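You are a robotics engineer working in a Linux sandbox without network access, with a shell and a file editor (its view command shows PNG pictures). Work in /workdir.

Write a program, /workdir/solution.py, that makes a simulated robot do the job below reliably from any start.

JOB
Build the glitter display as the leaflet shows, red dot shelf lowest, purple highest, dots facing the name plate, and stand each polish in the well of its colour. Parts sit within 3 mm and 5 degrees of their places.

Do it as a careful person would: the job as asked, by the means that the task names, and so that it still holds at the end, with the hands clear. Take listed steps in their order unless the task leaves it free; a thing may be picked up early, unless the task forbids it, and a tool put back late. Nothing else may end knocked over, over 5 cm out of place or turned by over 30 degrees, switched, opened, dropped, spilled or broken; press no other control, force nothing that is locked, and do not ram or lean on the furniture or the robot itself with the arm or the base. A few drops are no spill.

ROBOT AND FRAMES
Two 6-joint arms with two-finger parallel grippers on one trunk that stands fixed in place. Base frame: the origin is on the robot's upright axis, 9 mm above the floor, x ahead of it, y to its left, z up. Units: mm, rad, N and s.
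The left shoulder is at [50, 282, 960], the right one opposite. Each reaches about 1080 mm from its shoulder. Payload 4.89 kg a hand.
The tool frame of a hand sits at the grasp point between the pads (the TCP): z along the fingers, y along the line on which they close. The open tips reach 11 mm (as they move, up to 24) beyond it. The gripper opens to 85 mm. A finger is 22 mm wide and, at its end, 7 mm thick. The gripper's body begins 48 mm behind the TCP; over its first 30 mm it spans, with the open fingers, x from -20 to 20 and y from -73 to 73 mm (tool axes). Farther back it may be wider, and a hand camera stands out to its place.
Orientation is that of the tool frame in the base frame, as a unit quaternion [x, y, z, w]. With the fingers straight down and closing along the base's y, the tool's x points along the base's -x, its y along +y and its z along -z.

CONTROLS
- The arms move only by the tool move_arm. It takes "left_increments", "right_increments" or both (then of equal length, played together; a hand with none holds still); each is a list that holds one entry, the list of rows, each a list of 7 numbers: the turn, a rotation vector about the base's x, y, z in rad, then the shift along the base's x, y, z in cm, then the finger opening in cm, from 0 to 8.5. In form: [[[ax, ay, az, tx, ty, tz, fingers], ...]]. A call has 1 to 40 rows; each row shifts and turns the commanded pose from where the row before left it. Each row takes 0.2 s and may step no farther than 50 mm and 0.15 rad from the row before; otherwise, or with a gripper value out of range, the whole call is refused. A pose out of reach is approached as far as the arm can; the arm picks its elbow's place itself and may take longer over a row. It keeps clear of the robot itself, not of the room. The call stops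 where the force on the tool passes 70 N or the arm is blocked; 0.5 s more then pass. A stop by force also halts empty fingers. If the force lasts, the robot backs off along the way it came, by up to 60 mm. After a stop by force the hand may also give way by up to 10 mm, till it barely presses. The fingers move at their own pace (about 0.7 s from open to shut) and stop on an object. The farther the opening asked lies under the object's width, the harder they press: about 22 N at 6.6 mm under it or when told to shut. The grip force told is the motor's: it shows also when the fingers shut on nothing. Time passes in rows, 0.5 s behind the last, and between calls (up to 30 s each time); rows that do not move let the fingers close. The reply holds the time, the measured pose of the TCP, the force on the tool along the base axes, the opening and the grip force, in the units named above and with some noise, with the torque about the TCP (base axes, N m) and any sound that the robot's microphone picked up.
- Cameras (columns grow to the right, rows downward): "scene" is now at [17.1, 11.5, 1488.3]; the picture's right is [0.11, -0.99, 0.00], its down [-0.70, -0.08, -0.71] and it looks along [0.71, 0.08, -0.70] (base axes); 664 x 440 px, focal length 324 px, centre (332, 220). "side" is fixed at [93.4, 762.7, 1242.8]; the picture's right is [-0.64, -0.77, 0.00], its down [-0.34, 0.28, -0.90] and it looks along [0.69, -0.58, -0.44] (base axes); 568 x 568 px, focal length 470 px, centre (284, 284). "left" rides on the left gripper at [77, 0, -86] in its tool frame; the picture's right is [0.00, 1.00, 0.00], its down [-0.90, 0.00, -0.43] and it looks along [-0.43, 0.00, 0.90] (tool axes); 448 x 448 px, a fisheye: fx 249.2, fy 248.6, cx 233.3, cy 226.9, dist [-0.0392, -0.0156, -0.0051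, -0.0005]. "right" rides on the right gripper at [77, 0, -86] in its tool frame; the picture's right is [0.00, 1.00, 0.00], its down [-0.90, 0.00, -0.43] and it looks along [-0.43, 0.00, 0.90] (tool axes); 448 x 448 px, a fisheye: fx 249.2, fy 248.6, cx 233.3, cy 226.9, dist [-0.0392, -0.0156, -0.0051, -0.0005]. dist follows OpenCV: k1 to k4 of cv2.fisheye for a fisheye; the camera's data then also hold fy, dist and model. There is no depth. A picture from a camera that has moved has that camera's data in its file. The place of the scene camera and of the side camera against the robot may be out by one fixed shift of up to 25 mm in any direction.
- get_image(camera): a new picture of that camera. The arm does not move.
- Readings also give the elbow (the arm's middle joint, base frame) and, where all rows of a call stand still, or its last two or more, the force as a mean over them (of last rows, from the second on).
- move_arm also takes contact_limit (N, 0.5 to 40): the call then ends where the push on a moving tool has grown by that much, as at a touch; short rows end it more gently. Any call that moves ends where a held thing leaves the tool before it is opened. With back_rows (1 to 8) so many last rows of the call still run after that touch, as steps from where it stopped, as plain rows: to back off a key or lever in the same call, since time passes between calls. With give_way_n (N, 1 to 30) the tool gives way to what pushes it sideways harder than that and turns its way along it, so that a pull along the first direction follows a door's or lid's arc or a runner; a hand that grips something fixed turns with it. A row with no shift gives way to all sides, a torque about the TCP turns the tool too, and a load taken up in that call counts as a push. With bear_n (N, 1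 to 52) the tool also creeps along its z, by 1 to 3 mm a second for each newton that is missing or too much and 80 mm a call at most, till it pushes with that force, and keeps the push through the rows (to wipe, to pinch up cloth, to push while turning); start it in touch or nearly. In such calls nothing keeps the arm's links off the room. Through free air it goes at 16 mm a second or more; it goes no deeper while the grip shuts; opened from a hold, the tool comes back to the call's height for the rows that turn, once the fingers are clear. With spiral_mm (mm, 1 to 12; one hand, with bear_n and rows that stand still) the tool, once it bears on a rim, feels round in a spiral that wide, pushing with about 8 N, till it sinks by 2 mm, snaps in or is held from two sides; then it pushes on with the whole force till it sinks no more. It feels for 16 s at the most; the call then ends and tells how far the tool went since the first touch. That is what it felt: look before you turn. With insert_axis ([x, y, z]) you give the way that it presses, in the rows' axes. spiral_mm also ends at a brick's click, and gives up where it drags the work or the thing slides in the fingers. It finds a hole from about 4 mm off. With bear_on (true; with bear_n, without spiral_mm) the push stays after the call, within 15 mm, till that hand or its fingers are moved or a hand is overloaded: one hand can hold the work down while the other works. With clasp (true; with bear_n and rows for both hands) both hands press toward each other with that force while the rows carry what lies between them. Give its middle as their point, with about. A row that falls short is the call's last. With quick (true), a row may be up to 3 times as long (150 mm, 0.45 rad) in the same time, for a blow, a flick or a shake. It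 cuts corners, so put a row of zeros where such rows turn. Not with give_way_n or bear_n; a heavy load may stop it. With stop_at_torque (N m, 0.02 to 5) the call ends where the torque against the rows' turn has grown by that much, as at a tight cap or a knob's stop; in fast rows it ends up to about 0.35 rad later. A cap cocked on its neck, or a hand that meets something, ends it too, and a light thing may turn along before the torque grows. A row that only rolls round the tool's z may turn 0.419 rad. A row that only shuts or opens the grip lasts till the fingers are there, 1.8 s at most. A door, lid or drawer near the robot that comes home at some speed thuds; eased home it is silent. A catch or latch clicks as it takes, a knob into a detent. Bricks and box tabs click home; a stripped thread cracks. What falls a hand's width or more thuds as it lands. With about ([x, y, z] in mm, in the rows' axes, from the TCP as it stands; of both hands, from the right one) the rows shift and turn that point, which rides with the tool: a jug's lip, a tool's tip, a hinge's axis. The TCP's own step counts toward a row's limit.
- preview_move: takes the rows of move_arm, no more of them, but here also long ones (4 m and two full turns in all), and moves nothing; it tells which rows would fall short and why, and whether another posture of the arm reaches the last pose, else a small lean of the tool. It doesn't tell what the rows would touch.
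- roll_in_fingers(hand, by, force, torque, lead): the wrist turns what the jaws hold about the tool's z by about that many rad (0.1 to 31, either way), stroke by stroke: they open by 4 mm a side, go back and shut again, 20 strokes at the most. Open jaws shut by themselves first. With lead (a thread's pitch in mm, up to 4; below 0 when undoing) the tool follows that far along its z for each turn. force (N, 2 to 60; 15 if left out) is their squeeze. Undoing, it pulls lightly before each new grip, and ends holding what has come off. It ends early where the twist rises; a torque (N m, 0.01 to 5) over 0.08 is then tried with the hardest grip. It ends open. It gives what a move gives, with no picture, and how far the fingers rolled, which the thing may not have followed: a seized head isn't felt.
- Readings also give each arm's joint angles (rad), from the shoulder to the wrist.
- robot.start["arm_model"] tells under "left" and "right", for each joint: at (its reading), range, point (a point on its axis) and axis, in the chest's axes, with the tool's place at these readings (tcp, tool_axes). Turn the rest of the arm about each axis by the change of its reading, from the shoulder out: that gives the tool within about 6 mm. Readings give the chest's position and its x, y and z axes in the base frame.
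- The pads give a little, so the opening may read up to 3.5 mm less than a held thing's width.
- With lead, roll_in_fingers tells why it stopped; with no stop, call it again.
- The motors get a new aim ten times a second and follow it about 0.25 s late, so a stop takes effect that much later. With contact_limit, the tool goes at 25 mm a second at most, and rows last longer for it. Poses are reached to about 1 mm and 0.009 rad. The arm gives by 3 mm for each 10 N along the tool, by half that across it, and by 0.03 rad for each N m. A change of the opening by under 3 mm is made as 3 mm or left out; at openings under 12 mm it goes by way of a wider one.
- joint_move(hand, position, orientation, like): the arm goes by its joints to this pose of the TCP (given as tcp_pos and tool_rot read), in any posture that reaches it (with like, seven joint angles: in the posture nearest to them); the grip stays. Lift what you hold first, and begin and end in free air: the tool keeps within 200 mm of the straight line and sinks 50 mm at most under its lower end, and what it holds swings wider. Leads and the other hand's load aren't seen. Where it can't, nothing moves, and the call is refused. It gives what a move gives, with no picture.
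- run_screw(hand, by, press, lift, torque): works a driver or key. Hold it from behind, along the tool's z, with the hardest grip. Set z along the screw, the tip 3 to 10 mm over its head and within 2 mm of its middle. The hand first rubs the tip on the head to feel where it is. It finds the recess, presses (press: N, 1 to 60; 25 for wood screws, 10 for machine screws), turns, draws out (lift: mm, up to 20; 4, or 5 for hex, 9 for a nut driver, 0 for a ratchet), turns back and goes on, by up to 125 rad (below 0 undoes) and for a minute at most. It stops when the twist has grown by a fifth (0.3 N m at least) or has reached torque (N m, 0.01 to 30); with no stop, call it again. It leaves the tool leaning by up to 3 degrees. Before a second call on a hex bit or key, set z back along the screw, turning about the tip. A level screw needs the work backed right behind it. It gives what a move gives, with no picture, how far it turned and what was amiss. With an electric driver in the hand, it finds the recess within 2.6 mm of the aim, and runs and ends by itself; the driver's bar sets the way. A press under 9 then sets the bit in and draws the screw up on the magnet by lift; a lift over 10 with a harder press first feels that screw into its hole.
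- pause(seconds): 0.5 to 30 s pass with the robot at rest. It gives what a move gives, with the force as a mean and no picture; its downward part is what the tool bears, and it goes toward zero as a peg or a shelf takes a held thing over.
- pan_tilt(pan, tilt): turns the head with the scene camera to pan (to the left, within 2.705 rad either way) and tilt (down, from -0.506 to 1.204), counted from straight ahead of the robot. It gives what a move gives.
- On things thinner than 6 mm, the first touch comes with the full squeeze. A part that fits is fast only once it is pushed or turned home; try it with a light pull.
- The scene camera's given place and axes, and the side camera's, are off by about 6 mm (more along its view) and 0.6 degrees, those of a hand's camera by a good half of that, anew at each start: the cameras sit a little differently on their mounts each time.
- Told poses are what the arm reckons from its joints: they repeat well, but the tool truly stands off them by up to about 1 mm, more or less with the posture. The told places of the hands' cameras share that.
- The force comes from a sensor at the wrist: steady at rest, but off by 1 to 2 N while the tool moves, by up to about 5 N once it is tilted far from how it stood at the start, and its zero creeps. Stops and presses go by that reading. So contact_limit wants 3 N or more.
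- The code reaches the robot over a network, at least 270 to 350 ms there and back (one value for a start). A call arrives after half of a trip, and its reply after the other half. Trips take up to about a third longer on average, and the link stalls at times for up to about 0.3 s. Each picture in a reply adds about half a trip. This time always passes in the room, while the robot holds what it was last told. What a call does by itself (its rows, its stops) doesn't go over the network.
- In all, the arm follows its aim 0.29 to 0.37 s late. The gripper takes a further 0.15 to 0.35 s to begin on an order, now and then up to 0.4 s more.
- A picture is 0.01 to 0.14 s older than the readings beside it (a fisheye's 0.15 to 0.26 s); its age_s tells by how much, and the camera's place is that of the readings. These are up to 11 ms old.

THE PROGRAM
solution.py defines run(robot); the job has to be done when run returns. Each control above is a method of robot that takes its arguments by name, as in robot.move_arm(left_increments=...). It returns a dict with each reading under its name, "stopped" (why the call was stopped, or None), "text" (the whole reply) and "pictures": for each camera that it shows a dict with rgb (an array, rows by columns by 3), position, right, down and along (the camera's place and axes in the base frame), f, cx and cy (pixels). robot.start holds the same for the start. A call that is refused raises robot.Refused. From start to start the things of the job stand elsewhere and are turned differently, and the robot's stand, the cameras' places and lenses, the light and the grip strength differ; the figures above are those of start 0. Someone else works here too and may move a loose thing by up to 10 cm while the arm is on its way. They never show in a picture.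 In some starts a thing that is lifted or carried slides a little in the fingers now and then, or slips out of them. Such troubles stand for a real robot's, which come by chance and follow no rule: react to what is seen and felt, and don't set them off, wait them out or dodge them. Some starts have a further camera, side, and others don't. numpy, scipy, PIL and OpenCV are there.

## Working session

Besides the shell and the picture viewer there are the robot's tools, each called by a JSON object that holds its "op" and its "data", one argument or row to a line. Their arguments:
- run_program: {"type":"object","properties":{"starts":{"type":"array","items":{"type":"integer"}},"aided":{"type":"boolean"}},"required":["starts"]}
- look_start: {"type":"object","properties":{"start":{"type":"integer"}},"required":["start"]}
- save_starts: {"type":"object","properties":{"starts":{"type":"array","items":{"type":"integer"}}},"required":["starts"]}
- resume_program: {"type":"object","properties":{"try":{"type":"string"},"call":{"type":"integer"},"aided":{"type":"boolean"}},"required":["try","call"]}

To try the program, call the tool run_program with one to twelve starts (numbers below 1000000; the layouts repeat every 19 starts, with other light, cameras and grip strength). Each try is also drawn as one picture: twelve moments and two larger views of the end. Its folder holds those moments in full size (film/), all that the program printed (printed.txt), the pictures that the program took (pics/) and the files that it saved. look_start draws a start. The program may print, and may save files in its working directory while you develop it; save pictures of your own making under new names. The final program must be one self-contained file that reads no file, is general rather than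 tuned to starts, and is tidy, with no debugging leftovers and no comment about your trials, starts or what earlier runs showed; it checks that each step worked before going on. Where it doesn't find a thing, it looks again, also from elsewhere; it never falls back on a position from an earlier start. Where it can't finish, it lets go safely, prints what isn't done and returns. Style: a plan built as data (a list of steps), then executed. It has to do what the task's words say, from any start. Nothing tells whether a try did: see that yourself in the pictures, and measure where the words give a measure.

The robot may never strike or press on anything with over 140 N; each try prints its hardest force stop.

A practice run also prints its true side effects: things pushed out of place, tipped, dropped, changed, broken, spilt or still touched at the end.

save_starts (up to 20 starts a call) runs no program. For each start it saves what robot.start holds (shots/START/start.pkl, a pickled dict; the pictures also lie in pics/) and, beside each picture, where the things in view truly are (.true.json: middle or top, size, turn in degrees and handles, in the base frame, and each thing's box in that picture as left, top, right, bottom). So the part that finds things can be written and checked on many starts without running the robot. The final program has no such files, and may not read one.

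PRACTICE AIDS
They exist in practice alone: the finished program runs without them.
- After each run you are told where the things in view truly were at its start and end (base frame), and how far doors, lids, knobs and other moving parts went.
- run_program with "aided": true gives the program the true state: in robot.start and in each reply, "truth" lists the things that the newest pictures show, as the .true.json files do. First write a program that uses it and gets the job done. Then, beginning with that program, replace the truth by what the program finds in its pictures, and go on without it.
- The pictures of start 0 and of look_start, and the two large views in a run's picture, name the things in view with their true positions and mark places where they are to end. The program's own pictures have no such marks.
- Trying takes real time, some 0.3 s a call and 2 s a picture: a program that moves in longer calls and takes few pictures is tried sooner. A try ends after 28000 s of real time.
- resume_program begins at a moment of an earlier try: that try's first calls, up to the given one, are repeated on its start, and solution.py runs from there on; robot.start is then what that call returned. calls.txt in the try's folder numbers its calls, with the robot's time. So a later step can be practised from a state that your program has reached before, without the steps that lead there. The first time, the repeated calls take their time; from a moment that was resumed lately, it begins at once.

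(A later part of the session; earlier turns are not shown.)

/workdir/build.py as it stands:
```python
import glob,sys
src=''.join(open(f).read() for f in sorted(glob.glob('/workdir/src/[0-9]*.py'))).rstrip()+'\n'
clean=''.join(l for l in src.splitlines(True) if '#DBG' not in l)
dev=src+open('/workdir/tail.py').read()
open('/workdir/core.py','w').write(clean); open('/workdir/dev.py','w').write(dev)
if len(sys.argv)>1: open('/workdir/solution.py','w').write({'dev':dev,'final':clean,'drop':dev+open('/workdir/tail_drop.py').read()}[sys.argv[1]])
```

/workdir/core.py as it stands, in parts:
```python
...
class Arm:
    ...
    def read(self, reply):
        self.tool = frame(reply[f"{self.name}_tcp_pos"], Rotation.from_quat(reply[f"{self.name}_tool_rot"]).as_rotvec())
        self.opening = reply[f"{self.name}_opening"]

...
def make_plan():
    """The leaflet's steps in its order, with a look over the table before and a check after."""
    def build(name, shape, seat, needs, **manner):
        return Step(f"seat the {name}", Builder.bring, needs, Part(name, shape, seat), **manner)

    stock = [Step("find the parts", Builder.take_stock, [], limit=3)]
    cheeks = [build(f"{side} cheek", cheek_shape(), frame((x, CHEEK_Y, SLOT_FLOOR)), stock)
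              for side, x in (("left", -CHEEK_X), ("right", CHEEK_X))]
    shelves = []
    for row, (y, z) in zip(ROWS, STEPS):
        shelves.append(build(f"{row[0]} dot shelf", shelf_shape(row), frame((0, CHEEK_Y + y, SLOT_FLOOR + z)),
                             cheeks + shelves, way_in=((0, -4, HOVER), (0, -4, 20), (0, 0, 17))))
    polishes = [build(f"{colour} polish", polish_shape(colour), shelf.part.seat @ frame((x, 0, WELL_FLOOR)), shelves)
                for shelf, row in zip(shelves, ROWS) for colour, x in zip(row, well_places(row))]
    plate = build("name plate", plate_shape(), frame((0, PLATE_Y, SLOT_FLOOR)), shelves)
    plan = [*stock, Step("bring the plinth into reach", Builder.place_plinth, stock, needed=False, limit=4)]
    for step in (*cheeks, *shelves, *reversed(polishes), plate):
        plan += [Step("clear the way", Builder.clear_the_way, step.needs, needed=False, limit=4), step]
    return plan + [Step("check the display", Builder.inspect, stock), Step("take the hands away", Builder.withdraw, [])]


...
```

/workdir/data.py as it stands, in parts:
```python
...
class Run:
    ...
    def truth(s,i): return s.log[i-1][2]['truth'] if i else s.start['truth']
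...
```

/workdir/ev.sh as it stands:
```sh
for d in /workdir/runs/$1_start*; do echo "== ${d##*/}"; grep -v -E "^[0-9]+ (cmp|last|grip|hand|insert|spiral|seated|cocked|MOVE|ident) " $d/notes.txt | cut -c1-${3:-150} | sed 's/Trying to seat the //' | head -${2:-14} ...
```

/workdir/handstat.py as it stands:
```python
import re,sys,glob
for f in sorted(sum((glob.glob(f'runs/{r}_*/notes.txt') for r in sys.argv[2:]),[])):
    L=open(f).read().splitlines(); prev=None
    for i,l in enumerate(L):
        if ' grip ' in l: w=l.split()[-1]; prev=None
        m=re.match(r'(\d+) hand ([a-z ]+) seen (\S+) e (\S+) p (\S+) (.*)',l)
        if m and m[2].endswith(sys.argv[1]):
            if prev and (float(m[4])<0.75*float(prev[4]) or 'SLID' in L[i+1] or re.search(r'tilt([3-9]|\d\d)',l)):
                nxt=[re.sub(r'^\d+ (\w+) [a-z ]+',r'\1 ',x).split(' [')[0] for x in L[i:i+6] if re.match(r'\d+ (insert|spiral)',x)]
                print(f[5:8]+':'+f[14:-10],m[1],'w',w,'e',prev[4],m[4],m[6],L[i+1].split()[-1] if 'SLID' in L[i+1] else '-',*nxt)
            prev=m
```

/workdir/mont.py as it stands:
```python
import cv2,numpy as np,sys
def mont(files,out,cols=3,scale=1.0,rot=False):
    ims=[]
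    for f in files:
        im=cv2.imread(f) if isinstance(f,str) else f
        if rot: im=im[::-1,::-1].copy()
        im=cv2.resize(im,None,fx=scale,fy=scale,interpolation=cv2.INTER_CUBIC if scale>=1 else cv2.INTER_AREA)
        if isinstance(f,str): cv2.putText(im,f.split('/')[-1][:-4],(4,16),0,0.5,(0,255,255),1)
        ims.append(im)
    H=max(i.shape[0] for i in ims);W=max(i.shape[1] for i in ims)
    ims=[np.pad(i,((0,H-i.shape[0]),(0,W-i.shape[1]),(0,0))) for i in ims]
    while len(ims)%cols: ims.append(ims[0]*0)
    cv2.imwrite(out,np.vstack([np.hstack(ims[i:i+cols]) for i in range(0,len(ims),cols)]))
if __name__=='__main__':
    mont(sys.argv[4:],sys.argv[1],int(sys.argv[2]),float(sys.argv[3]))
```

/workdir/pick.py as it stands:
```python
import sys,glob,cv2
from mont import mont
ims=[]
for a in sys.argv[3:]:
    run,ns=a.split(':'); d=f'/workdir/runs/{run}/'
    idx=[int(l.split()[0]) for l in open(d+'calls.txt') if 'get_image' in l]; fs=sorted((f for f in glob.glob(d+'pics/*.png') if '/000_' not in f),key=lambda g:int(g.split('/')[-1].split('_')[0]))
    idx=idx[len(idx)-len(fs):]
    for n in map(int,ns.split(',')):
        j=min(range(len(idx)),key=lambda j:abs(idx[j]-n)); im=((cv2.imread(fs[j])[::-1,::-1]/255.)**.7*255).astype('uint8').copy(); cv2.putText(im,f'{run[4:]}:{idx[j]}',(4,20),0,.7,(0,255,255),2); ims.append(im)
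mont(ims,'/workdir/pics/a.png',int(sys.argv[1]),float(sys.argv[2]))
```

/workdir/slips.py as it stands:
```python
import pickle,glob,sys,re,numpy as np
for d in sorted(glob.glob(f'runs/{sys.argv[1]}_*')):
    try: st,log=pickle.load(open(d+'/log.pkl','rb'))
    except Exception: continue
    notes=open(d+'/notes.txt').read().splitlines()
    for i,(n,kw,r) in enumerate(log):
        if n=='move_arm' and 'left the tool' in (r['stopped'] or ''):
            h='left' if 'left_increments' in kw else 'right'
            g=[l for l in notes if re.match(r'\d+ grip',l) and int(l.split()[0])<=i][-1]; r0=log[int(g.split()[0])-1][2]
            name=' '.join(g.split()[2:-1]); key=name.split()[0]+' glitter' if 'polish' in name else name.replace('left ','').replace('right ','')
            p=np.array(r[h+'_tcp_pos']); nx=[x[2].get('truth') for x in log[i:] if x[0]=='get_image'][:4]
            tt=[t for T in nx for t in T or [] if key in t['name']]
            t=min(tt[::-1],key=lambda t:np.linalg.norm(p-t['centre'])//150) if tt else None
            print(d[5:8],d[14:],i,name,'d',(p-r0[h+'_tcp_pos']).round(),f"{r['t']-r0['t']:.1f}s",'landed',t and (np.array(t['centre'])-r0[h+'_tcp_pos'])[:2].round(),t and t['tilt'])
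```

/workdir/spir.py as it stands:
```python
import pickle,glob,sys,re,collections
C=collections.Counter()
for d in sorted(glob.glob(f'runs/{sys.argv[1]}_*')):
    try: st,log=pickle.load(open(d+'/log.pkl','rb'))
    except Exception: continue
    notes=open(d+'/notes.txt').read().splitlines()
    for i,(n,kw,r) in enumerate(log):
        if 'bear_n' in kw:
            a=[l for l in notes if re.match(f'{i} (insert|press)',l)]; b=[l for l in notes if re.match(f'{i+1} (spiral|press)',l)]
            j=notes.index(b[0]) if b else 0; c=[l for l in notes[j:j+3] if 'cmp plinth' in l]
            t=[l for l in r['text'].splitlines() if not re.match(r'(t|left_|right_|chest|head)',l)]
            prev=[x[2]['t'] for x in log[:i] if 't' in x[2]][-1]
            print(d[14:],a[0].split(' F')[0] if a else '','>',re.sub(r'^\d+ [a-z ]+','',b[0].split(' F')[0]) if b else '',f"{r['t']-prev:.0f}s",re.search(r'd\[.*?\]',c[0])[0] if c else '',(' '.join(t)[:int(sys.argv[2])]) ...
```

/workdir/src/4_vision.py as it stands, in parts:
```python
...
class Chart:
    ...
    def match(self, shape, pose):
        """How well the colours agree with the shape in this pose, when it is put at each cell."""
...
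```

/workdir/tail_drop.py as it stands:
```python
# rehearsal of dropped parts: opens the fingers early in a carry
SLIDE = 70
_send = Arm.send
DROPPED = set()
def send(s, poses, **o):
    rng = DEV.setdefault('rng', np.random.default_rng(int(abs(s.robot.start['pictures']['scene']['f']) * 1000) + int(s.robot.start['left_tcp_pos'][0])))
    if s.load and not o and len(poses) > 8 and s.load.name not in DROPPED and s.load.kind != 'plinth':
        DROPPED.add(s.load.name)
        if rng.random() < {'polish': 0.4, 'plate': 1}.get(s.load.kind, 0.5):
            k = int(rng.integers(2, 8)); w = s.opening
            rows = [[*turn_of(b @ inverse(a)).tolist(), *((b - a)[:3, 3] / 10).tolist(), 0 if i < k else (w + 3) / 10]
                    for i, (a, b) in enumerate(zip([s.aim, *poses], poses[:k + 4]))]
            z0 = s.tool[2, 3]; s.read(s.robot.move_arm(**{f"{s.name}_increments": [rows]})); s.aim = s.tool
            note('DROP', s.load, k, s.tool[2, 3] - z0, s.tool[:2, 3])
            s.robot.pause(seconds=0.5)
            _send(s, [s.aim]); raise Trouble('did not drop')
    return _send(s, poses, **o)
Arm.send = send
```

```bash
cd /workdir; for d in runs/012_start*; do echo "== ${d##*/}"; grep -v -E "^[0-9]+ (cmp|last|grip|hand|insert|spiral|seated|cocked|MOVE|ident) |slipped out" $d/notes.txt | sed 's/Trying to seat the //; s/ polish//g; s/ dot shelf/-shelf/g' | uniq | cut -c1-80 | tr '\n' '|' | cut -c1-1500; echo; done
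```

```text
== 012_start39
38 DROP left cheek 7 104.2 [907.1 -83.6]|51 refound left cheek True False|92 refound right cheek True False|156 DROP gold-shelf 4 149.4 [804.4 268.0]|169 refound gold-shelf True False|gold-shelf: the fingers met something on their way down|gold-shelf: the gold-shelf is not where it was|189 refound gold-shelf True False|233 DROP teal 7 150.5 [819.4 60.3]|246 refound teal True False|teal: the fingers did not get hold of it|265 refound teal True False|teal: the fingers did not get hold of it|284 refound teal True False|teal: no way was found to move the teal|329 DROP black 3 119.7 [972.4 -203.2]|342 refound black True False|436 DROP gold 3 120.0 [965.3 -130.5]|449 refound gold True False|561 DROP name plate 3 185.2 [754.7 258.0]|574 refound name plate True False|Not done: seat the teal|

== 012_start41
92 DROP red-shelf 4 137.5 [897.1 348.0]|105 LOST gold-shelf seen 1.00 e 0.65 p 0.28 d[0.1 0.3 0.0][-0.0 0.0 0.0] T[-1.1 |105 refound red-shelf False False|113 refound gold-shelf False False|red-shelf: the red-shelf is not to be seen|177 refound red-shelf False False|185 refound gold-shelf False False|red-shelf: the red-shelf is not to be seen|249 refound red-shelf False False|257 refound gold-shelf False False|Not done: seat the red-shelf; seat the gold-shelf; seat the purple-shelf; seat t|

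== 012_start42
59 DROP right cheek 7 70.4 [819.2 -20.3]|72 refound right cheek True False|132 DROP red-shelf 6 120.4 [871.4 119.3]|145 LOST gold-shelf seen 1.00 e 0.24 p 0.01 d[-0.1 -0.1 0.0][-0.0 0.0 -0.5] T[-8|145 refound red-shelf False False|153 refound gold-shelf True False|338 DROP purple 2 39.9 [872.4 -204.4]|351 refound purple True False|393 DROP black 3 120.3 [743.6 -123.8]|407 refound black True False|485 DROP navy 2 39.7 [707.5 -281.9]|498 refound navy True False|540 DROP silver 4 185.4 [827.6 -92.5]|553 refound silver True False|silver: the fingers met something on their way down|653 DROP name plate 4 190.4 [762.2 114.1]|666 refound name plate True False|The display is built.|

== 012_start45
40 DROP left cheek 7 60.3 [822.9 264.3]|53 refound left cheek True False|red-shelf: the fingers met something on their way down|red-shelf: the red-shelf is not where it was|129 refound red-shelf True False|242 DROP black 5 124.8 [803.6 82.5]|255 refound black True False|316 DROP green 7 60.2 [869.3 -76.1]|329 refound green True False|350 LOST silver seen 1.00 e 0.08 p 0.50 d[-6.9 -1.8 0.0][0.0 -0.0 0.0] T[-15.5 1|green: something has been moved|359 refound silver True False|457 DROP name plate 3 80.2 [720.0 167.3]|470 refound name plate True False|name plate: the name plate is not where it was|494 refound name plate True False|The display is built.|

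== 012_start46
40 DROP left cheek 4 105.6 [871.1 39.4]|53 refound left cheek True False|133 DROP red-shelf 5 149.4 [871.1 367.5]|146 refound red-shelf True False|183 refound red-shelf True False|210 DROP gold-shelf 2 150.2 [876.8 347.9]|223 refound gold-shelf True False|268 DROP teal 7 149.7 [950.6 -1.4]|281 refound teal True False|323 DROP orange 3 89.2 [812.2 56.1]|336 refound orange True False|374 refound orange False False|orange: the orange is not to be seen|437 refound orange False False|orange: the orange is not to be seen|501 refound orange False False|509 refound orange False False|518 DROP purple 3 84.8 [890.3 -58.3]|531 refound orange False False|556 refound orange False False|577 refound orange False False|602 refound orange False False|610 refound orange False False|630 refound orange False False|655 refound orange False False|681 refound orange False False|689 refound orange False False|714 refound orange False False|722 refound orange False False|747 refound orange False False|755 refound orange False False|764 DROP gold 2 144.7 [1019.0 -12.3]|777 refound orange False False|785 refound gold True False|gold: no way was found to move the gold|793 refound orange False False|gold: no way was found to move the gold|801 refound orange False False|809 refound orange False False|817 DROP navy 3 40.1 [979.2 -165.2]|830 refound orange False False|855 refound orange False False|879 refound orange True False|905 DROP silver 2 40.5 [762.4 -72.1]|918 refound silver True False|961 DROP red 

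== 012_start48
58 DROP right cheek 5 69.4 [845.8 -76.9]|71 refound right cheek True False|132 DROP red-shelf 2 59.9 [897.0 276.4]|145 refound red-shelf True False|206 DROP purple-shelf 6 59.9 [887.6 249.1]|219 refound purple-shelf True False|315 DROP pink 5 209.7 [779.6 -19.2]|328 refound pink True False|371 DROP gold 3 159.9 [947.1 -155.6]|384 refound gold True False|426 DROP navy 6 220.1 [805.0 -21.7]|439 refound navy True False|483 DROP silver 4 209.6 [868.5 -110.5]|496 refound silver True False|555 DROP red 2 40.6 [1051.4 -227.8]|568 refound red True False|red: something has been moved|630 DROP name plate 3 59.4 [782.9 169.7]|643 refound name plate True False|The display is built.|

== 012_start51
39 DROP left cheek 4 95.2 [867.2 -216.6]|52 refound left cheek True False|98 DROP right cheek 6 59.4 [896.7 -215.8]|111 refound right cheek True True|red-shelf: the fingers met something on their way down|red-shelf: the red-shelf is not where it was|132 refound red-shelf True False|141 DROP red-shelf 2 129.8 [865.0 138.4]|154 refound red-shelf True False|182 DROP gold-shelf 5 129.8 [827.8 22.6]|195 refound gold-shelf True False|gold-shelf: the fingers met something on their way down|301 DROP orange 7 218.8 [943.7 -147.8]|314 refound orange True False|orange: no way was found to move the orange|322 DROP purple 7 100.5 [874.9 -323.6]|335 refound purple True False|394 DROP green 4 114.8 [797.3 -141.5]|407 refound green True False|482 DROP silver 7 159.6 [829.2 -108.0]|495 refound silver True False|553 DROP name plate 2 40.1 [699.7 -433.9]|566 refound name plate True False|Not done: seat the orange|

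== 012_start53
79 DROP red-shelf 3 60.0 [810.5 362.8]|92 refound red-shelf True False|156 DROP teal 6 150.0 [806.2 62.7]|169 refound teal True False|teal: the fingers met something on their way down|275 DROP black 7 120.8 [729.1 -19.7]|288 refound black True False|331 DROP pink 3 144.8 [780.2 -25.0]|344 refound pink True False|404 DROP gold 2 69.7 [888.6 -84.8]|417 refound gold True False|silver: something has been moved|500 DROP red 7 179.7 [858.8 198.9]|513 refound red True False|red: no way was found to move the red|name plate: the name plate is not where it was|525 refound name plate True False|533 DROP name plate 3 60.1 [630.3 212.1]|546 refound name plate True False|Not done: seat the red|
```

```bash
cd /workdir && grep -E "teal" runs/012_start39/notes.txt | grep -v " last " | sed -n '4,20p' | cut -c1-140; echo; grep -E "orange" runs/012_start46/notes.txt | grep -v " last " | sed -n '4,14p' | cut -c1-140; grep "^879 " runs/012_start46/notes.txt | cut -c1-140; tail -8 runs/012_start46/notes.txt | grep -v -E "seated|cocked"; python3 pick.py 4 0.75 012_start39:250,258,269,277 012_start46:340,348,354,368
```

```text
233 DROP teal polish 7 150.5 [819.4 60.3]
Trying to seat the teal polish: it slipped out of the fingers
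246 ident teal polish seen 1.00 e 0.23 p 0.51 d[0.0 0.0 0.0][0.0 -0.0 -0.0] T[1.0 -3.5 11.5] tilt93
246 ident teal polish seen 1.00 e 0.86 p 0.93 d[0.0 0.0 17.0][35.0 87.9 -33.3] T[0.9 -2.1 0.2] tilt93
246 refound teal polish True False
246 MOVE teal polish right lean 60 roll -1.4>0.8 at [-3.8 -0.0 63.0] cost 25.1 final False goal [720.0 -20.0 741.5]
251 cmp teal polish seen 1.00 e 0.95 p 0.99 d[0.4 3.2 0.0][-0.0 -0.0 -0.5] T[1.2 0.9 0.2] tilt93
254 grip teal polish 0.0
Trying to seat the teal polish: the fingers did not get hold of it
265 ident teal polish seen 1.00 e 0.39 p 0.52 d[0.0 0.0 0.0][-0.0 0.0 -0.0] T[1.9 -0.4 11.5] tilt93
265 ident teal polish seen 1.00 e 0.85 p 0.98 d[0.0 0.0 17.0][12.9 92.2 -12.3] T[1.2 -0.9 0.2] tilt93
265 refound teal polish True False
265 MOVE teal polish left lean 21 roll -2.3>0.6 at [-2.8 -0.0 62.9] cost 53.3 final False goal [680.0 20.0 758.5]
270 cmp teal polish seen 1.00 e 0.96 p 0.99 d[-0.3 0.5 0.0][-0.0 -0.0 0.1] T[0.9 -0.4 0.2] tilt93
273 grip teal polish 31.2
Trying to seat the teal polish: the fingers did not get hold of it
284 ident teal polish seen 1.00 e 0.24 p 0.48 d[0.0 0.0 0.0][-0.0 0.0 -0.0] T[9.5 2.9 11.5] tilt93

323 DROP orange polish 3 89.2 [812.2 56.1]
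Trying to seat the orange polish: it slipped out of the fingers
336 ident orange polish seen 1.00 e 0.29 p 0.38 d[0.0 0.0 0.0][0.0 -0.0 0.0] T[-10.1 -13.0 11.2] tilt93
336 ident orange polish seen 1.00 e 0.80 p 0.87 d[0.0 0.0 17.0][105.7 40.4 -100.7] T[-0.8 -0.5 -0.2] tilt93
336 refound orange polish True False
336 MOVE orange polish right lean 60 roll -0.4>0.6 at [-3.8 0.0 63.0] cost 8.6 final False goal [700.0 -40.0 735.2]
341 cmp orange polish seen 1.00 e 0.80 p 0.87 d[-0.2 -0.4 0.0][-0.0 0.0 -0.6] T[-1.1 -0.7 -0.2] tilt93
344 grip orange polish 18.7
353 cmp orange polish seen 1.00 e 0.74 p 0.69 d[0.0 0.1 0.0][0.0 0.0 0.0] T[0.0 -0.9 1.2]
353 MOVE orange polish left lean 24 roll 0.1>0.9 at [0.0 0.0 63.0] cost 0.6 final True goal [964.8 163.8 833.7]
358 cmp orange polish seen 1.00 e 0.76 p 0.87 d[-0.8 0.9 0.0][0.0 -0.0 0.0] T[-0.7 0.0 1.2]
879 ident orange polish seen 1.00 e 0.00 p 0.00 d[0.0 0.0 0.0][0.0 -0.0 131.4] T[9023.8 10694.4 60768.2] tilt92
879 ident orange polish seen 0.33 e 0.62 p 0.78 d[0.0 0.0 87.2][85.4 21.9 -126.7] T[9233.1 10851.5 60838.6] tilt92
879 refound orange polish True False
879 MOVE navy polish left lean 6 roll 0.0>-0.1 at [0.0 0.0 63.0] cost 0.0 final True goal [871.0 100.4 777.7]
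Not done: seat the orange polish; seat the gold polish
```

View /workdir/pics/a.png

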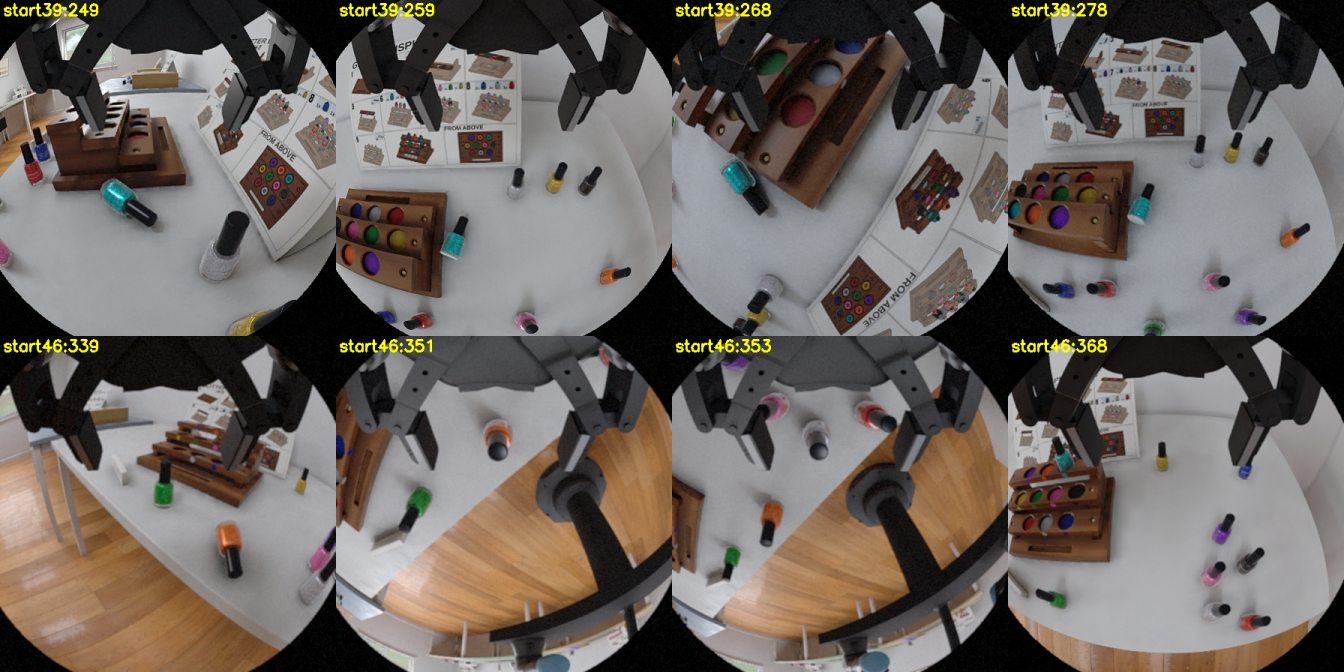

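```bash
cd /workdir && cat calls.py; python3 calls.py 012_start46 359 365 | cut -c1-220; python3 calls.py 012_start39 251 256| cut -c1-220; python3 calls.py 012_start39 270 275| cut -c1-220; python3 slips.py 012; grep -h -E "MOVE|grip" runs/012_start*/notes.txt | grep -A1 -E "polish.* at \[-[1-9]" | grep -v "^--" | sed 's/ polish//; s/goal.*//' | paste - - | cut -c1-120
```

```text
"""calls.py RUN a b : compact list of the calls a..b from log.pkl"""
import sys,pickle,numpy as np
np.set_printoptions(suppress=True,precision=1,linewidth=200)
st,log=pickle.load(open(f'runs/{sys.argv[1]}/log.pkl','rb'))
for i in range(int(sys.argv[2]),min(len(log),int(sys.argv[3]))+1):
    n,k,r=log[i-1]
    if n!='move_arm': print(i,n,k); continue
    h='left' if 'left_increments' in k else 'right'; R=np.array(k[h+'_increments'][0])
    print(i,h[0],len(R),'d',R[:,3:6].sum(0)*10,'op',round(R[-1,6]*10,1),{a:b for a,b in k.items() if 'incr' not in a} or '','->t',r['t'],r[h+'_tcp_pos'],'F',r[h+'_ft_force'],'op',r[h+'_opening'],r['stopped'] or '', [l for l in r['text'].split('\n') if 'sound' in l or 'heard' in l] or '')
359 l 1 d [0. 0. 0.] op 30.5  ->t 1002.2 [694.6, -37.0, 855.4] F [-0.7, -1.5, 0.2] op 30.8  
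360 l 6 d [ -0.1   0.7 -44.8] op 30.5 {'contact_limit': 6} ->t 1005.1 [694.7, -36.2, 810.8] F [-0.9, -1.6, 0.3] op 30.8  
361 l 1 d [0. 0. 0.] op 0.0  ->t 1006.9 [694.5, -36.2, 810.6] F [-1.0, -1.4, 0.4] op 18.7  
362 l 19 d [267.  204.5 143.7] op 0.0  ->t 1008.9 [741.7, -0.5, 856.4] F [-0.8, -1.8, 0.1] op 0.0 stopped in row 5 (left hand): the held thing left the tool; the commanded pose is now the measured one ['heard: crash, thu
363 pause {'seconds': 1}
364 l 1 d [0. 0. 0.] op 9.0  ->t 1012.2 [741.5, -0.7, 856.4] F [-0.9, -1.8, 0.0] op 9.9  
365 l 4 d [ 0.  0. 45.] op 9.0  ->t 1014.1 [741.5, -0.7, 902.0] F [-1.0, -1.8, -0.1] op 9.9  
251 get_image {'camera': 'right'}
252 r 1 d [0. 0. 0.] op 80.5  ->t 704.5 [938.6, -66.3, 866.0] F [0.0, -0.3, -0.5] op 81.1  
253 r 12 d [ -0.1   2.1 -95.4] op 80.5 {'contact_limit': 6} ->t 709.4 [938.2, -64.3, 770.5] F [-0.2, 0.3, -0.4] op 81.1  
254 r 1 d [0. 0. 0.] op 0.0  ->t 711.3 [938.4, -64.7, 771.0] F [0.0, 0.4, -0.3] op 0.0  
255 r 1 d [0. 0. 0.] op 9.0  ->t 713.0 [938.5, -64.6, 771.1] F [0.2, 0.6, -0.4] op 10.1  
256 r 5 d [ 0.  0. 95.] op 9.0  ->t 715.1 [938.6, -64.6, 865.4] F [-0.3, 0.3, -0.5] op 10.1  
270 get_image {'camera': 'left'}
271 l 1 d [0. 0. 0.] op 80.5  ->t 765.1 [925.4, -28.9, 855.4] F [0.7, -0.4, -0.6] op 80.4  
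272 l 10 d [ -0.6   0.  -84.6] op 80.5 {'contact_limit': 6} ->t 769.5 [924.9, -28.6, 771.4] F [1.0, -0.8, -1.0] op 80.4  
273 l 1 d [0. 0. 0.] op 0.0  ->t 771.8 [924.9, -32.7, 772.9] F [3.1, -9.6, 2.3] op 31.2  
274 l 1 d [0. 0. 0.] op 40.2  ->t 773.9 [925.1, -32.3, 772.7] F [0.5, -0.9, -2.3] op 40.3  
275 l 4 d [ 0.  0. 85.] op 40.2  ->t 775.8 [925.1, -28.6, 856.0] F [0.8, -0.2, -1.0] op 40.3  
012 39 37 left cheek d [  0.   0. 104.] 1.6s landed [-33.  -7.] 0
012 39 79 right cheek d [-62. 280.  63.] 7.8s landed [-37. 226.] 90
012 46 170 red dot shelf d [ -1. -39.  60.] 2.7s landed [-1. -2.] 0
012 46 361 orange polish d [47. 36. 46.] 2.0s landed [ -8972. -10662.] 92
012 46 564 purple polish d [  0.   0. 120.] 1.6s landed [ 4. -2.] 0
012 46 617 black polish d [21. 54. 80.] 2.3s landed [-29. -44.] 93
246 MOVE teal right lean 60 roll -1.4>0.8 at [-3.8 -0.0 63.0] cost 25.1 final False 	254 grip teal 0.0
265 MOVE teal left lean 21 roll -2.3>0.6 at [-2.8 -0.0 62.9] cost 53.3 final False 	273 grip teal 31.2
342 MOVE black right lean 45 roll 2.7>-1.1 at [-4.2 0.0 62.8] cost 54.2 final False 	349 grip black 18.0
359 MOVE black right lean 36 roll 1.3>0.0 at [-3.8 -0.0 63.4] cost 8.1 final False 	366 grip black 18.5
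449 MOVE gold right lean 60 roll -1.8>0.3 at [-3.8 -0.0 63.0] cost 17.5 final False 	456 grip gold 18.0
351 MOVE purple right lean 60 roll -1.4>0.3 at [-3.8 -0.0 63.0] cost 8.8 final False 	358 grip purple 18.9
498 MOVE navy right lean 36 roll 0.5>-0.0 at [-3.8 0.0 63.4] cost 8.1 final False 	505 grip navy 18.3
578 MOVE silver right lean 33 roll 1.7>-0.3 at [-3.8 0.0 62.8] cost 36.8 final False 	585 grip silver 18.9
594 MOVE silver right lean 60 roll -0.5>-0.9 at [-3.8 0.0 63.0] cost 8.5 final False 	601 grip silver 18.9
255 MOVE black right lean 60 roll -1.1>-0.7 at [-3.8 0.0 63.0] cost 8.4 final False 	263 grip black 18.9
329 MOVE green right lean 36 roll -1.2>0.0 at [-3.8 -0.0 63.4] cost 25.0 final False 	336 grip green 19.9
281 MOVE teal right lean 54 roll -1.3>0.6 at [-4.1 0.0 63.4] cost 17.7 final False 	288 grip teal 19.1
336 MOVE orange right lean 60 roll -0.4>0.6 at [-3.8 0.0 63.0] cost 8.6 final False 	344 grip orange 18.7
531 MOVE purple right lean 60 roll -1.4>0.6 at [-3.8 0.0 63.0] cost 8.6 final False 	539 grip purple 18.7
630 MOVE black right lean 60 roll -1.0>0.6 at [-3.8 0.0 63.0] cost 8.7 final False 	638 grip black 18.7
830 MOVE navy right lean 39 roll 2.3>-1.2 at [-4.1 -0.0 62.8] cost 45.5 final False 	837 grip navy 18.0
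855 MOVE navy right lean 36 roll 1.3>0.0 at [-3.8 0.0 63.4] cost 8.1 final False 	862 grip navy 18.5
918 MOVE silver right lean 36 roll 1.0>0.0 at [-3.8 -0.0 63.4] cost 8.4 final False 	926 grip silver 18.5
974 MOVE red left lean 60 roll -1.2>-0.0 at [-3.8 0.0 63.0] cost 14.9 final False 	981 grip red 18.7
384 MOVE gold right lean 60 roll -1.4>0.2 at [-3.8 0.0 63.0] cost 9.4 final False 	391 grip gold 18.8
439 MOVE navy right lean 60 roll -1.5>0.3 at [-3.8 0.0 63.0] cost 8.4 final False 	447 grip navy 18.8
496 MOVE silver right lean 21 roll 0.2>0.7 at [-2.8 -0.0 62.9] cost 35.1 final False 	503 grip silver 18.8
512 MOVE silver right lean 60 roll 0.5>-0.0 at [-3.8 -0.0 63.0] cost 8.4 final False 	519 grip silver 18.8
568 MOVE red right lean 51 roll -2.9>-0.8 at [-4.1 -0.0 62.8] cost 54.9 final False 	575 grip red 18.0
584 MOVE red right lean 60 roll -1.4>0.2 at [-3.8 0.0 63.0] cost 8.6 final False 	588 MOVE red right lean 36 roll 1.7>-0
595 grip red 18.4	407 MOVE green right lean 60 roll -0.1>-0.7 at [-3.8 0.0 63.0] cost 8.2 final False 
414 grip green 18.8	495 MOVE silver right lean 60 roll -1.2>0.3 at [-3.8 -0.0 63.0] cost 8.2 final False 
502 grip silver 19.3	169 MOVE teal right lean 60 roll -0.7>-0.6 at [-3.8 0.0 63.0] cost 13.4 final False 
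178 MOVE teal left lean 60 roll 1.4>-0.0 at [-3.8 0.0 63.0] cost 13.9 final False 	187 MOVE teal right lean 60 roll -0.7
196 MOVE teal left lean 36 roll 2.1>-0.0 at [-3.8 0.0 63.4] cost 17.7 final False 	205 grip teal 17.9
288 MOVE black right lean 60 roll 0.3>-0.6 at [-3.8 0.0 63.0] cost 8.1 final False 	296 grip black 18.9
344 MOVE pink right lean 60 roll -1.2>0.5 at [-3.8 0.0 63.0] cost 8.3 final False 	352 grip pink 18.9
417 MOVE gold right lean 60 roll -1.5>0.4 at [-3.8 -0.0 63.0] cost 8.6 final False 	425 grip gold 18.9
```

```bash
cd /workdir && cat t_ident.py; grep -E "^(105|113|145|153) ident" runs/012_start4[12]/notes.txt | cut -c15-150; python3 - <<'E'
from data import *
R=Run('012_start53'); last=None
for i in R.idx:
    if i>500:
        t=[(t['centre'],t['yaw'],t['tilt']) for t in R.truth(i) if 'red gl' in t['name']]
        if t and t!=last: print(i,t); last=t
E
python3 pick.py 4 0.75 012_start41:99,103 012_start42:141 012_start53:511
```

```text
from t_views import *
import dev,time
C=[('008_start4',317,['name plate']),('008_start4',219,['green polish']),('008_start0',184,['black polish']),('009_start13',521,['plinth','teal polish']),('009_start13',563,['plinth','orange polish']),('009_start8',547,['plinth','gold polish']),('009_start13',40,['left cheek']),('008_start2',78,['name plate'])]
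for k in map(int,sys.argv[1:]):
    name,i,lost=C[k]; r=Run(name); sc,_=scene_at(r,i); ids=[j for j in r.idx if j<=i][-4:]; views=[r.view(j) for j in ids]; DEV['truth']=r.truth(ids[-1])
    P=[p for p in sc.parts if p.name in lost]; place=P[0].pose[:3,3]
    for p in P: sc.lose(p); p.pose=shifted(p.pose,(30,20,0))
    t=time.time(); print(name,i); sc.identify(views,place[:2]-280,place[:2]+280,True); print([(p.found,p.built) for p in P],round(time.time()-t))
41/notes.txt:105 ident red dot shelf seen 1.00 e 0.61 p 0.94 d[0.0 0.0 0.0][-0.0 -0.0 -15.9] T[0.7 -0.6 -12.6] y0.1 tilt14
41/notes.txt:105 ident gold dot shelf seen 1.00 e 0.65 p 0.28 d[0.0 0.0 0.0][-0.0 0.0 -2.0] T[-1.1 -0.8 0.4] y0.0
41/notes.txt:105 ident red dot shelf seen 1.00 e 0.61 p 0.94 d[0.0 0.0 0.0][-0.0 -0.0 -15.9] T[0.7 -0.6 -12.6] y0.1 tilt14
41/notes.txt:105 ident gold dot shelf seen 1.00 e 0.65 p 0.28 d[0.0 0.0 0.0][-0.0 0.0 -2.0] T[-1.1 -0.9 0.4] y-0.0
41/notes.txt:113 ident red dot shelf seen 1.00 e 0.56 p 0.93 d[0.0 0.0 0.0][-0.0 -0.0 -16.1] T[0.8 -0.3 -12.6] y-0.1 tilt14
41/notes.txt:113 ident gold dot shelf seen 1.00 e 0.40 p 0.61 d[0.0 0.0 0.0][-0.0 -0.0 -7.3] T[-1.9 -7.9 0.4] y-5.3
41/notes.txt:113 ident red dot shelf seen 1.00 e 0.57 p 0.93 d[0.0 0.0 0.0][-0.0 -0.0 -16.1] T[0.8 -0.3 -12.6] y-0.1 tilt14
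41/notes.txt:113 ident gold dot shelf seen 1.00 e 0.40 p 0.61 d[0.0 0.0 0.0][-0.0 -0.0 -7.3] T[-1.9 -7.9 0.4] y-5.3
42/notes.txt:145 ident red dot shelf seen 1.00 e 0.54 p 0.93 d[0.0 0.0 0.0][0.0 -0.0 -12.8] T[0.3 1.1 -15.0] y1.2 tilt6
42/notes.txt:145 ident gold dot shelf seen 1.00 e 0.67 p 0.67 d[0.0 0.0 0.0][0.0 0.0 3.5] T[-1.5 -0.8 0.0] y0.5
42/notes.txt:145 ident red dot shelf seen 1.00 e 0.54 p 0.93 d[0.0 0.0 0.0][0.0 -0.0 -12.8] T[0.3 1.1 -15.0] y1.2 tilt6
42/notes.txt:145 ident gold dot shelf seen 1.00 e 0.67 p 0.67 d[0.0 0.0 0.0][0.0 0.0 3.5] T[-1.5 -0.8 0.0] y0.5
42/notes.txt:153 ident red dot shelf seen 1.00 e 0.55 p 0.95 d[0.0 0.0 0.0][0.0 0.0 -14.2] T[0.6 -0.4 -15.0] y-0.2 tilt6
42/notes.txt:153 ident gold dot shelf seen 1.00 e 0.72 p 0.84 d[0.0 0.0 0.0][0.0 0.0 3.4] T[-1.2 -0.7 0.0] y0.4
42/notes.txt:153 ident red dot shelf seen 1.00 e 0.55 p 0.95 d[0.0 0.0 0.0][0.0 0.0 -14.2] T[0.6 -0.4 -15.0] y-0.2 tilt6
42/notes.txt:153 ident gold dot shelf seen 1.00 e 0.73 p 0.84 d[0.0 0.0 0.0][-0.0 0.0 3.4] T[-1.4 -0.7 0.0] y0.4
507 [([303.0, -10868.0, -59991.0], -114.0, 69)]
```

View /workdir/pics/a.png

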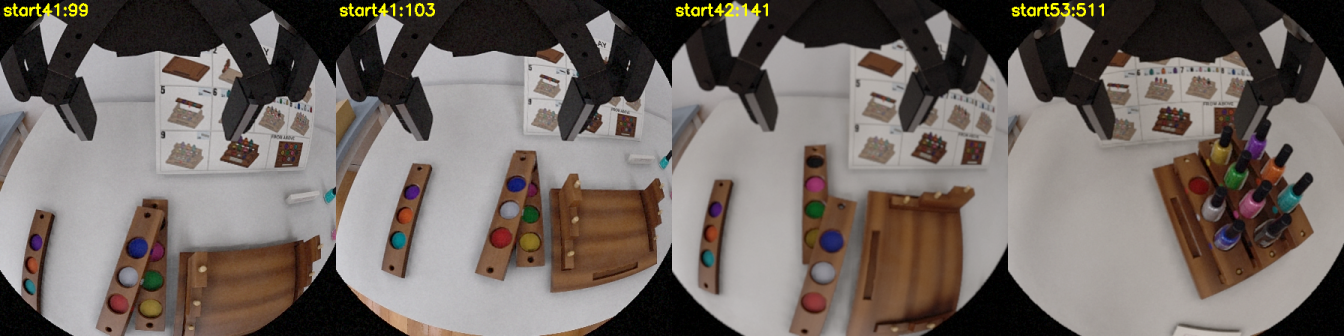

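```bash
cd /workdir && grep -E "^(169|17[0-9]|18[0-9]|19[0-9]|20[0-5]) .*teal" runs/012_start53/notes.txt | grep -v " last " | cut -c1-140; python3 calls.py 012_start53 176 176 | cut -c1-200;  python3 calls.py 012_start53 185 185 | cut -c1-200; grep -E "^(55[3-9]|5[67][0-9]|58[0-5]) .*silver" runs/012_start42/notes.txt | grep -v " last " | cut -c1-140; python3 calls.py 012_start42 559 560 | cut -c1-200; grep -E "^(195|19[6-9]|2[01][0-9]) .*gold dot" runs/012_start51/notes.txt | grep -v " last " | cut -c1-140;  python3 - <<'E'
import re,glob
o=[]
for f in sorted(glob.glob('/workdir/runs/01[012]_*/notes.txt')):
    L=open(f).read().splitlines()
    for i,l in enumerate(L):
        m=re.match(r'(\d+) refound ([a-z ]+) True',l)
        if m:
            c=[x for x in L[max(0,i-8):i] if x.startswith(f'{m[1]} ident {m[2]}')]
            if c:
                k=re.search(r'seen (\S+) e (\S+) p (\S+) d\[\S+ \S+ (\S+)\]',c[-1]); t=re.search(r'T\[(.*?)\]',c[-1]); err=max(abs(float(v)) for v in t[1].split()) if t else -1
                o.append((m[2].split()[-1],round(float(k[2])*float(k[3]),2),m[2].split()[0],k[1],k[4],min(err,999),f[23:-10]+':'+m[1]))
for k in ('polish','cheek','shelf','plate'): print(k,sum(x[0]==k for x in o),[x[1:] for x in sorted(o) if x[0]==k][:7 if k=='polish' else 3])
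E
```

```text
169 ident teal polish seen 1.00 e 0.39 p 0.44 d[0.0 0.0 0.0][-0.0 -0.0 -0.0] T[-10.0 -17.9 10.4] tilt93
169 ident teal polish seen 1.00 e 0.78 p 0.88 d[0.0 0.0 17.0][93.9 53.4 -89.4] T[-0.8 -0.4 -1.0] tilt93
169 refound teal polish True False
169 MOVE teal polish right lean 60 roll -0.7>-0.6 at [-3.8 0.0 63.0] cost 13.4 final False goal [640.0 -40.0 739.4]
174 cmp teal polish seen 1.00 e 0.90 p 0.86 d[-0.2 -0.0 0.0][-0.0 0.0 -0.6] T[-1.2 -0.3 -1.0] tilt93
178 MOVE teal polish left lean 60 roll 1.4>-0.0 at [-3.8 0.0 63.0] cost 13.9 final False goal [640.0 -80.0 739.4]
183 cmp teal polish seen 1.00 e 0.98 p 0.97 d[0.9 0.1 0.0][-0.0 0.0 0.1] T[-0.2 -0.2 -1.0] tilt93
187 MOVE teal polish right lean 60 roll -0.7>-0.6 at [-3.8 0.0 63.0] cost 14.8 final False goal [640.0 -40.0 739.4]
192 cmp teal polish seen 1.00 e 0.90 p 0.88 d[-1.3 -0.5 0.0][-0.0 0.0 -0.2] T[-1.6 -0.7 -1.0] tilt93
196 MOVE teal polish left lean 36 roll 2.1>-0.0 at [-3.8 0.0 63.4] cost 17.7 final False goal [640.0 -80.0 739.4]
202 cmp teal polish seen 1.00 e 0.97 p 0.96 d[1.0 0.4 0.0][-0.0 0.0 0.3] T[-0.5 -0.3 -1.0] tilt93
205 grip teal polish 17.9
176 r 12 d [ -1.6   0.4 -95.2] op 24.5 {'contact_limit': 6} ->t 528.1 [644.6, -52.4, 776.3] F [-1.7, -0.7, 0.0] op 24.4 stopped in row 12 (right hand): the force on the tool changed by as much as was 
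185 l 12 d [  0.7  -0.7 -95.3] op 24.5 {'contact_limit': 6} ->t 571.6 [645.2, -53.0, 775.1] F [0.0, 1.7, 1.3] op 24.8 stopped in row 12 (left hand): the force on the tool changed by as much as was ask
553 ident silver polish seen 1.00 e 0.19 p 0.30 d[0.0 0.0 0.0][-0.0 -0.0 -0.0] T[-12.8 38.0 10.0] tilt93
553 ident silver polish seen 1.00 e 0.64 p 0.94 d[0.0 0.0 17.0][-70.8 71.7 67.4] T[-0.5 0.1 -1.3] tilt93
553 refound silver polish True False
553 MOVE silver polish right lean 3 roll -1.3>0.1 at [-0.2 0.0 63.0] cost 33.7 final False goal [700.0 -240.0 766.0]
558 cmp silver polish seen 1.00 e 0.56 p 0.91 d[3.6 -0.5 -0.0][-0.0 0.0 2.7] T[1.9 -0.4 -1.3] tilt93
562 MOVE silver polish right lean 3 roll -1.3>0.1 at [-0.2 0.0 63.0] cost 35.2 final False goal [700.0 -240.0 766.0]
566 cmp silver polish seen 1.00 e 0.55 p 0.92 d[-0.1 -0.5 -0.0][-0.0 0.0 -0.1] T[1.8 -1.0 -1.3] tilt93
570 MOVE silver polish right lean 3 roll -1.3>0.1 at [-0.2 0.0 63.0] cost 36.3 final False goal [700.0 -240.0 766.0]
574 cmp silver polish seen 1.00 e 0.53 p 0.95 d[0.1 0.1 -0.0][-0.0 0.0 0.2] T[1.9 -0.9 -1.3] tilt93
578 MOVE silver polish right lean 33 roll 1.7>-0.3 at [-3.8 0.0 62.8] cost 36.8 final False goal [720.0 -200.0 766.0]
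582 cmp silver polish seen 1.00 e 0.54 p 0.88 d[-0.1 1.2 0.0][0.0 0.0 0.3] T[1.6 0.3 -1.3] tilt93
585 grip silver polish 18.9
559 r 1 d [0. 0. 0.] op 30.5  ->t 1559.2 [819.5, -63.7, 861.6] F [0.0, -0.5, 1.0] op 30.7  
560 r 10 d [  1.   -0.5 -84.9] op 30.5 {'contact_limit': 6} ->t 1563.0 [821.2, -63.1, 801.3] F [0.3, -0.9, 1.5] op 30.7 stopped in row 8 (right hand): the force on the tool changed by as much as was a
195 ident gold dot shelf seen 0.99 e 0.51 p 0.85 d[0.0 0.0 0.0][0.0 0.0 -156.5] T[0.8 -0.3 -9.2] y-0.5 tilt29
195 ident gold dot shelf seen 0.99 e 0.81 p 0.95 d[0.0 0.0 11.5][7.2 -34.8 -152.9] T[-0.7 0.0 1.5] y-0.4 tilt29
195 refound gold dot shelf True False
195 MOVE gold dot shelf left lean 18 roll -0.4>1.1 at [0.0 3.4 16.4] cost 9.9 final False goal [700.0 20.0 733.8]
200 cmp gold dot shelf seen 0.98 e 0.90 p 0.99 d[0.6 -0.0 0.0][-0.0 -0.0 -0.0] T[-0.1 0.0 1.5] y-0.5 tilt29
204 MOVE gold dot shelf left lean 18 roll 2.4>-1.9 at [0.0 3.4 16.4] cost 10.4 final False goal [700.0 20.0 733.8]
208 cmp gold dot shelf seen 1.00 e 0.86 p 1.00 d[1.6 -1.5 0.0][-0.0 0.0 -0.7] T[-0.4 0.6 0.5] y-0.1 tilt30
211 grip gold dot shelf 48.4
polish 41 [(0.34, 'pink', '1.00', '17.0', 0.9, '19:107'), (0.36, 'pink', '1.00', '17.0', 0.9, '19:119'), (0.36, 'pink', '1.00', '17.0', 0.9, '19:95'), (0.39, 'pink', '1.00', '17.0', 0.9, '19:83'), (0.4, 'red', '0.41', '53.1', 999, '53:513'), (0.44, 'pink', '1.00', '0.0', 1.6, '48:328'), (0.46, 'black', '1.00', '0.0', 0.9, '42:407')]
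cheek 13 [(0.51, 'left', '0.31', '18.0', 7.3, '32:431'), (0.56, 'left', '0.42', '19.6', 6.4, '33:340'), (0.62, 'left', '0.47', '24.1', 9.9, '36:348')]
shelf 19 [(0.61, 'gold', '1.00', '0.0', 1.4, '42:153'), (0.77, 'gold', '0.99', '11.5', 1.5, '51:195'), (0.81, 'red', '0.88', '8.4', 0.6, '46:146')]
plate 11 [(0.65, 'name', '1.00', '60.0', 0.9, '45:494'), (0.78, 'name', '1.00', '6.0', 0.5, '35:364'), (0.79, 'name', '1.00', '6.0', 0.6, '53:525')]
```

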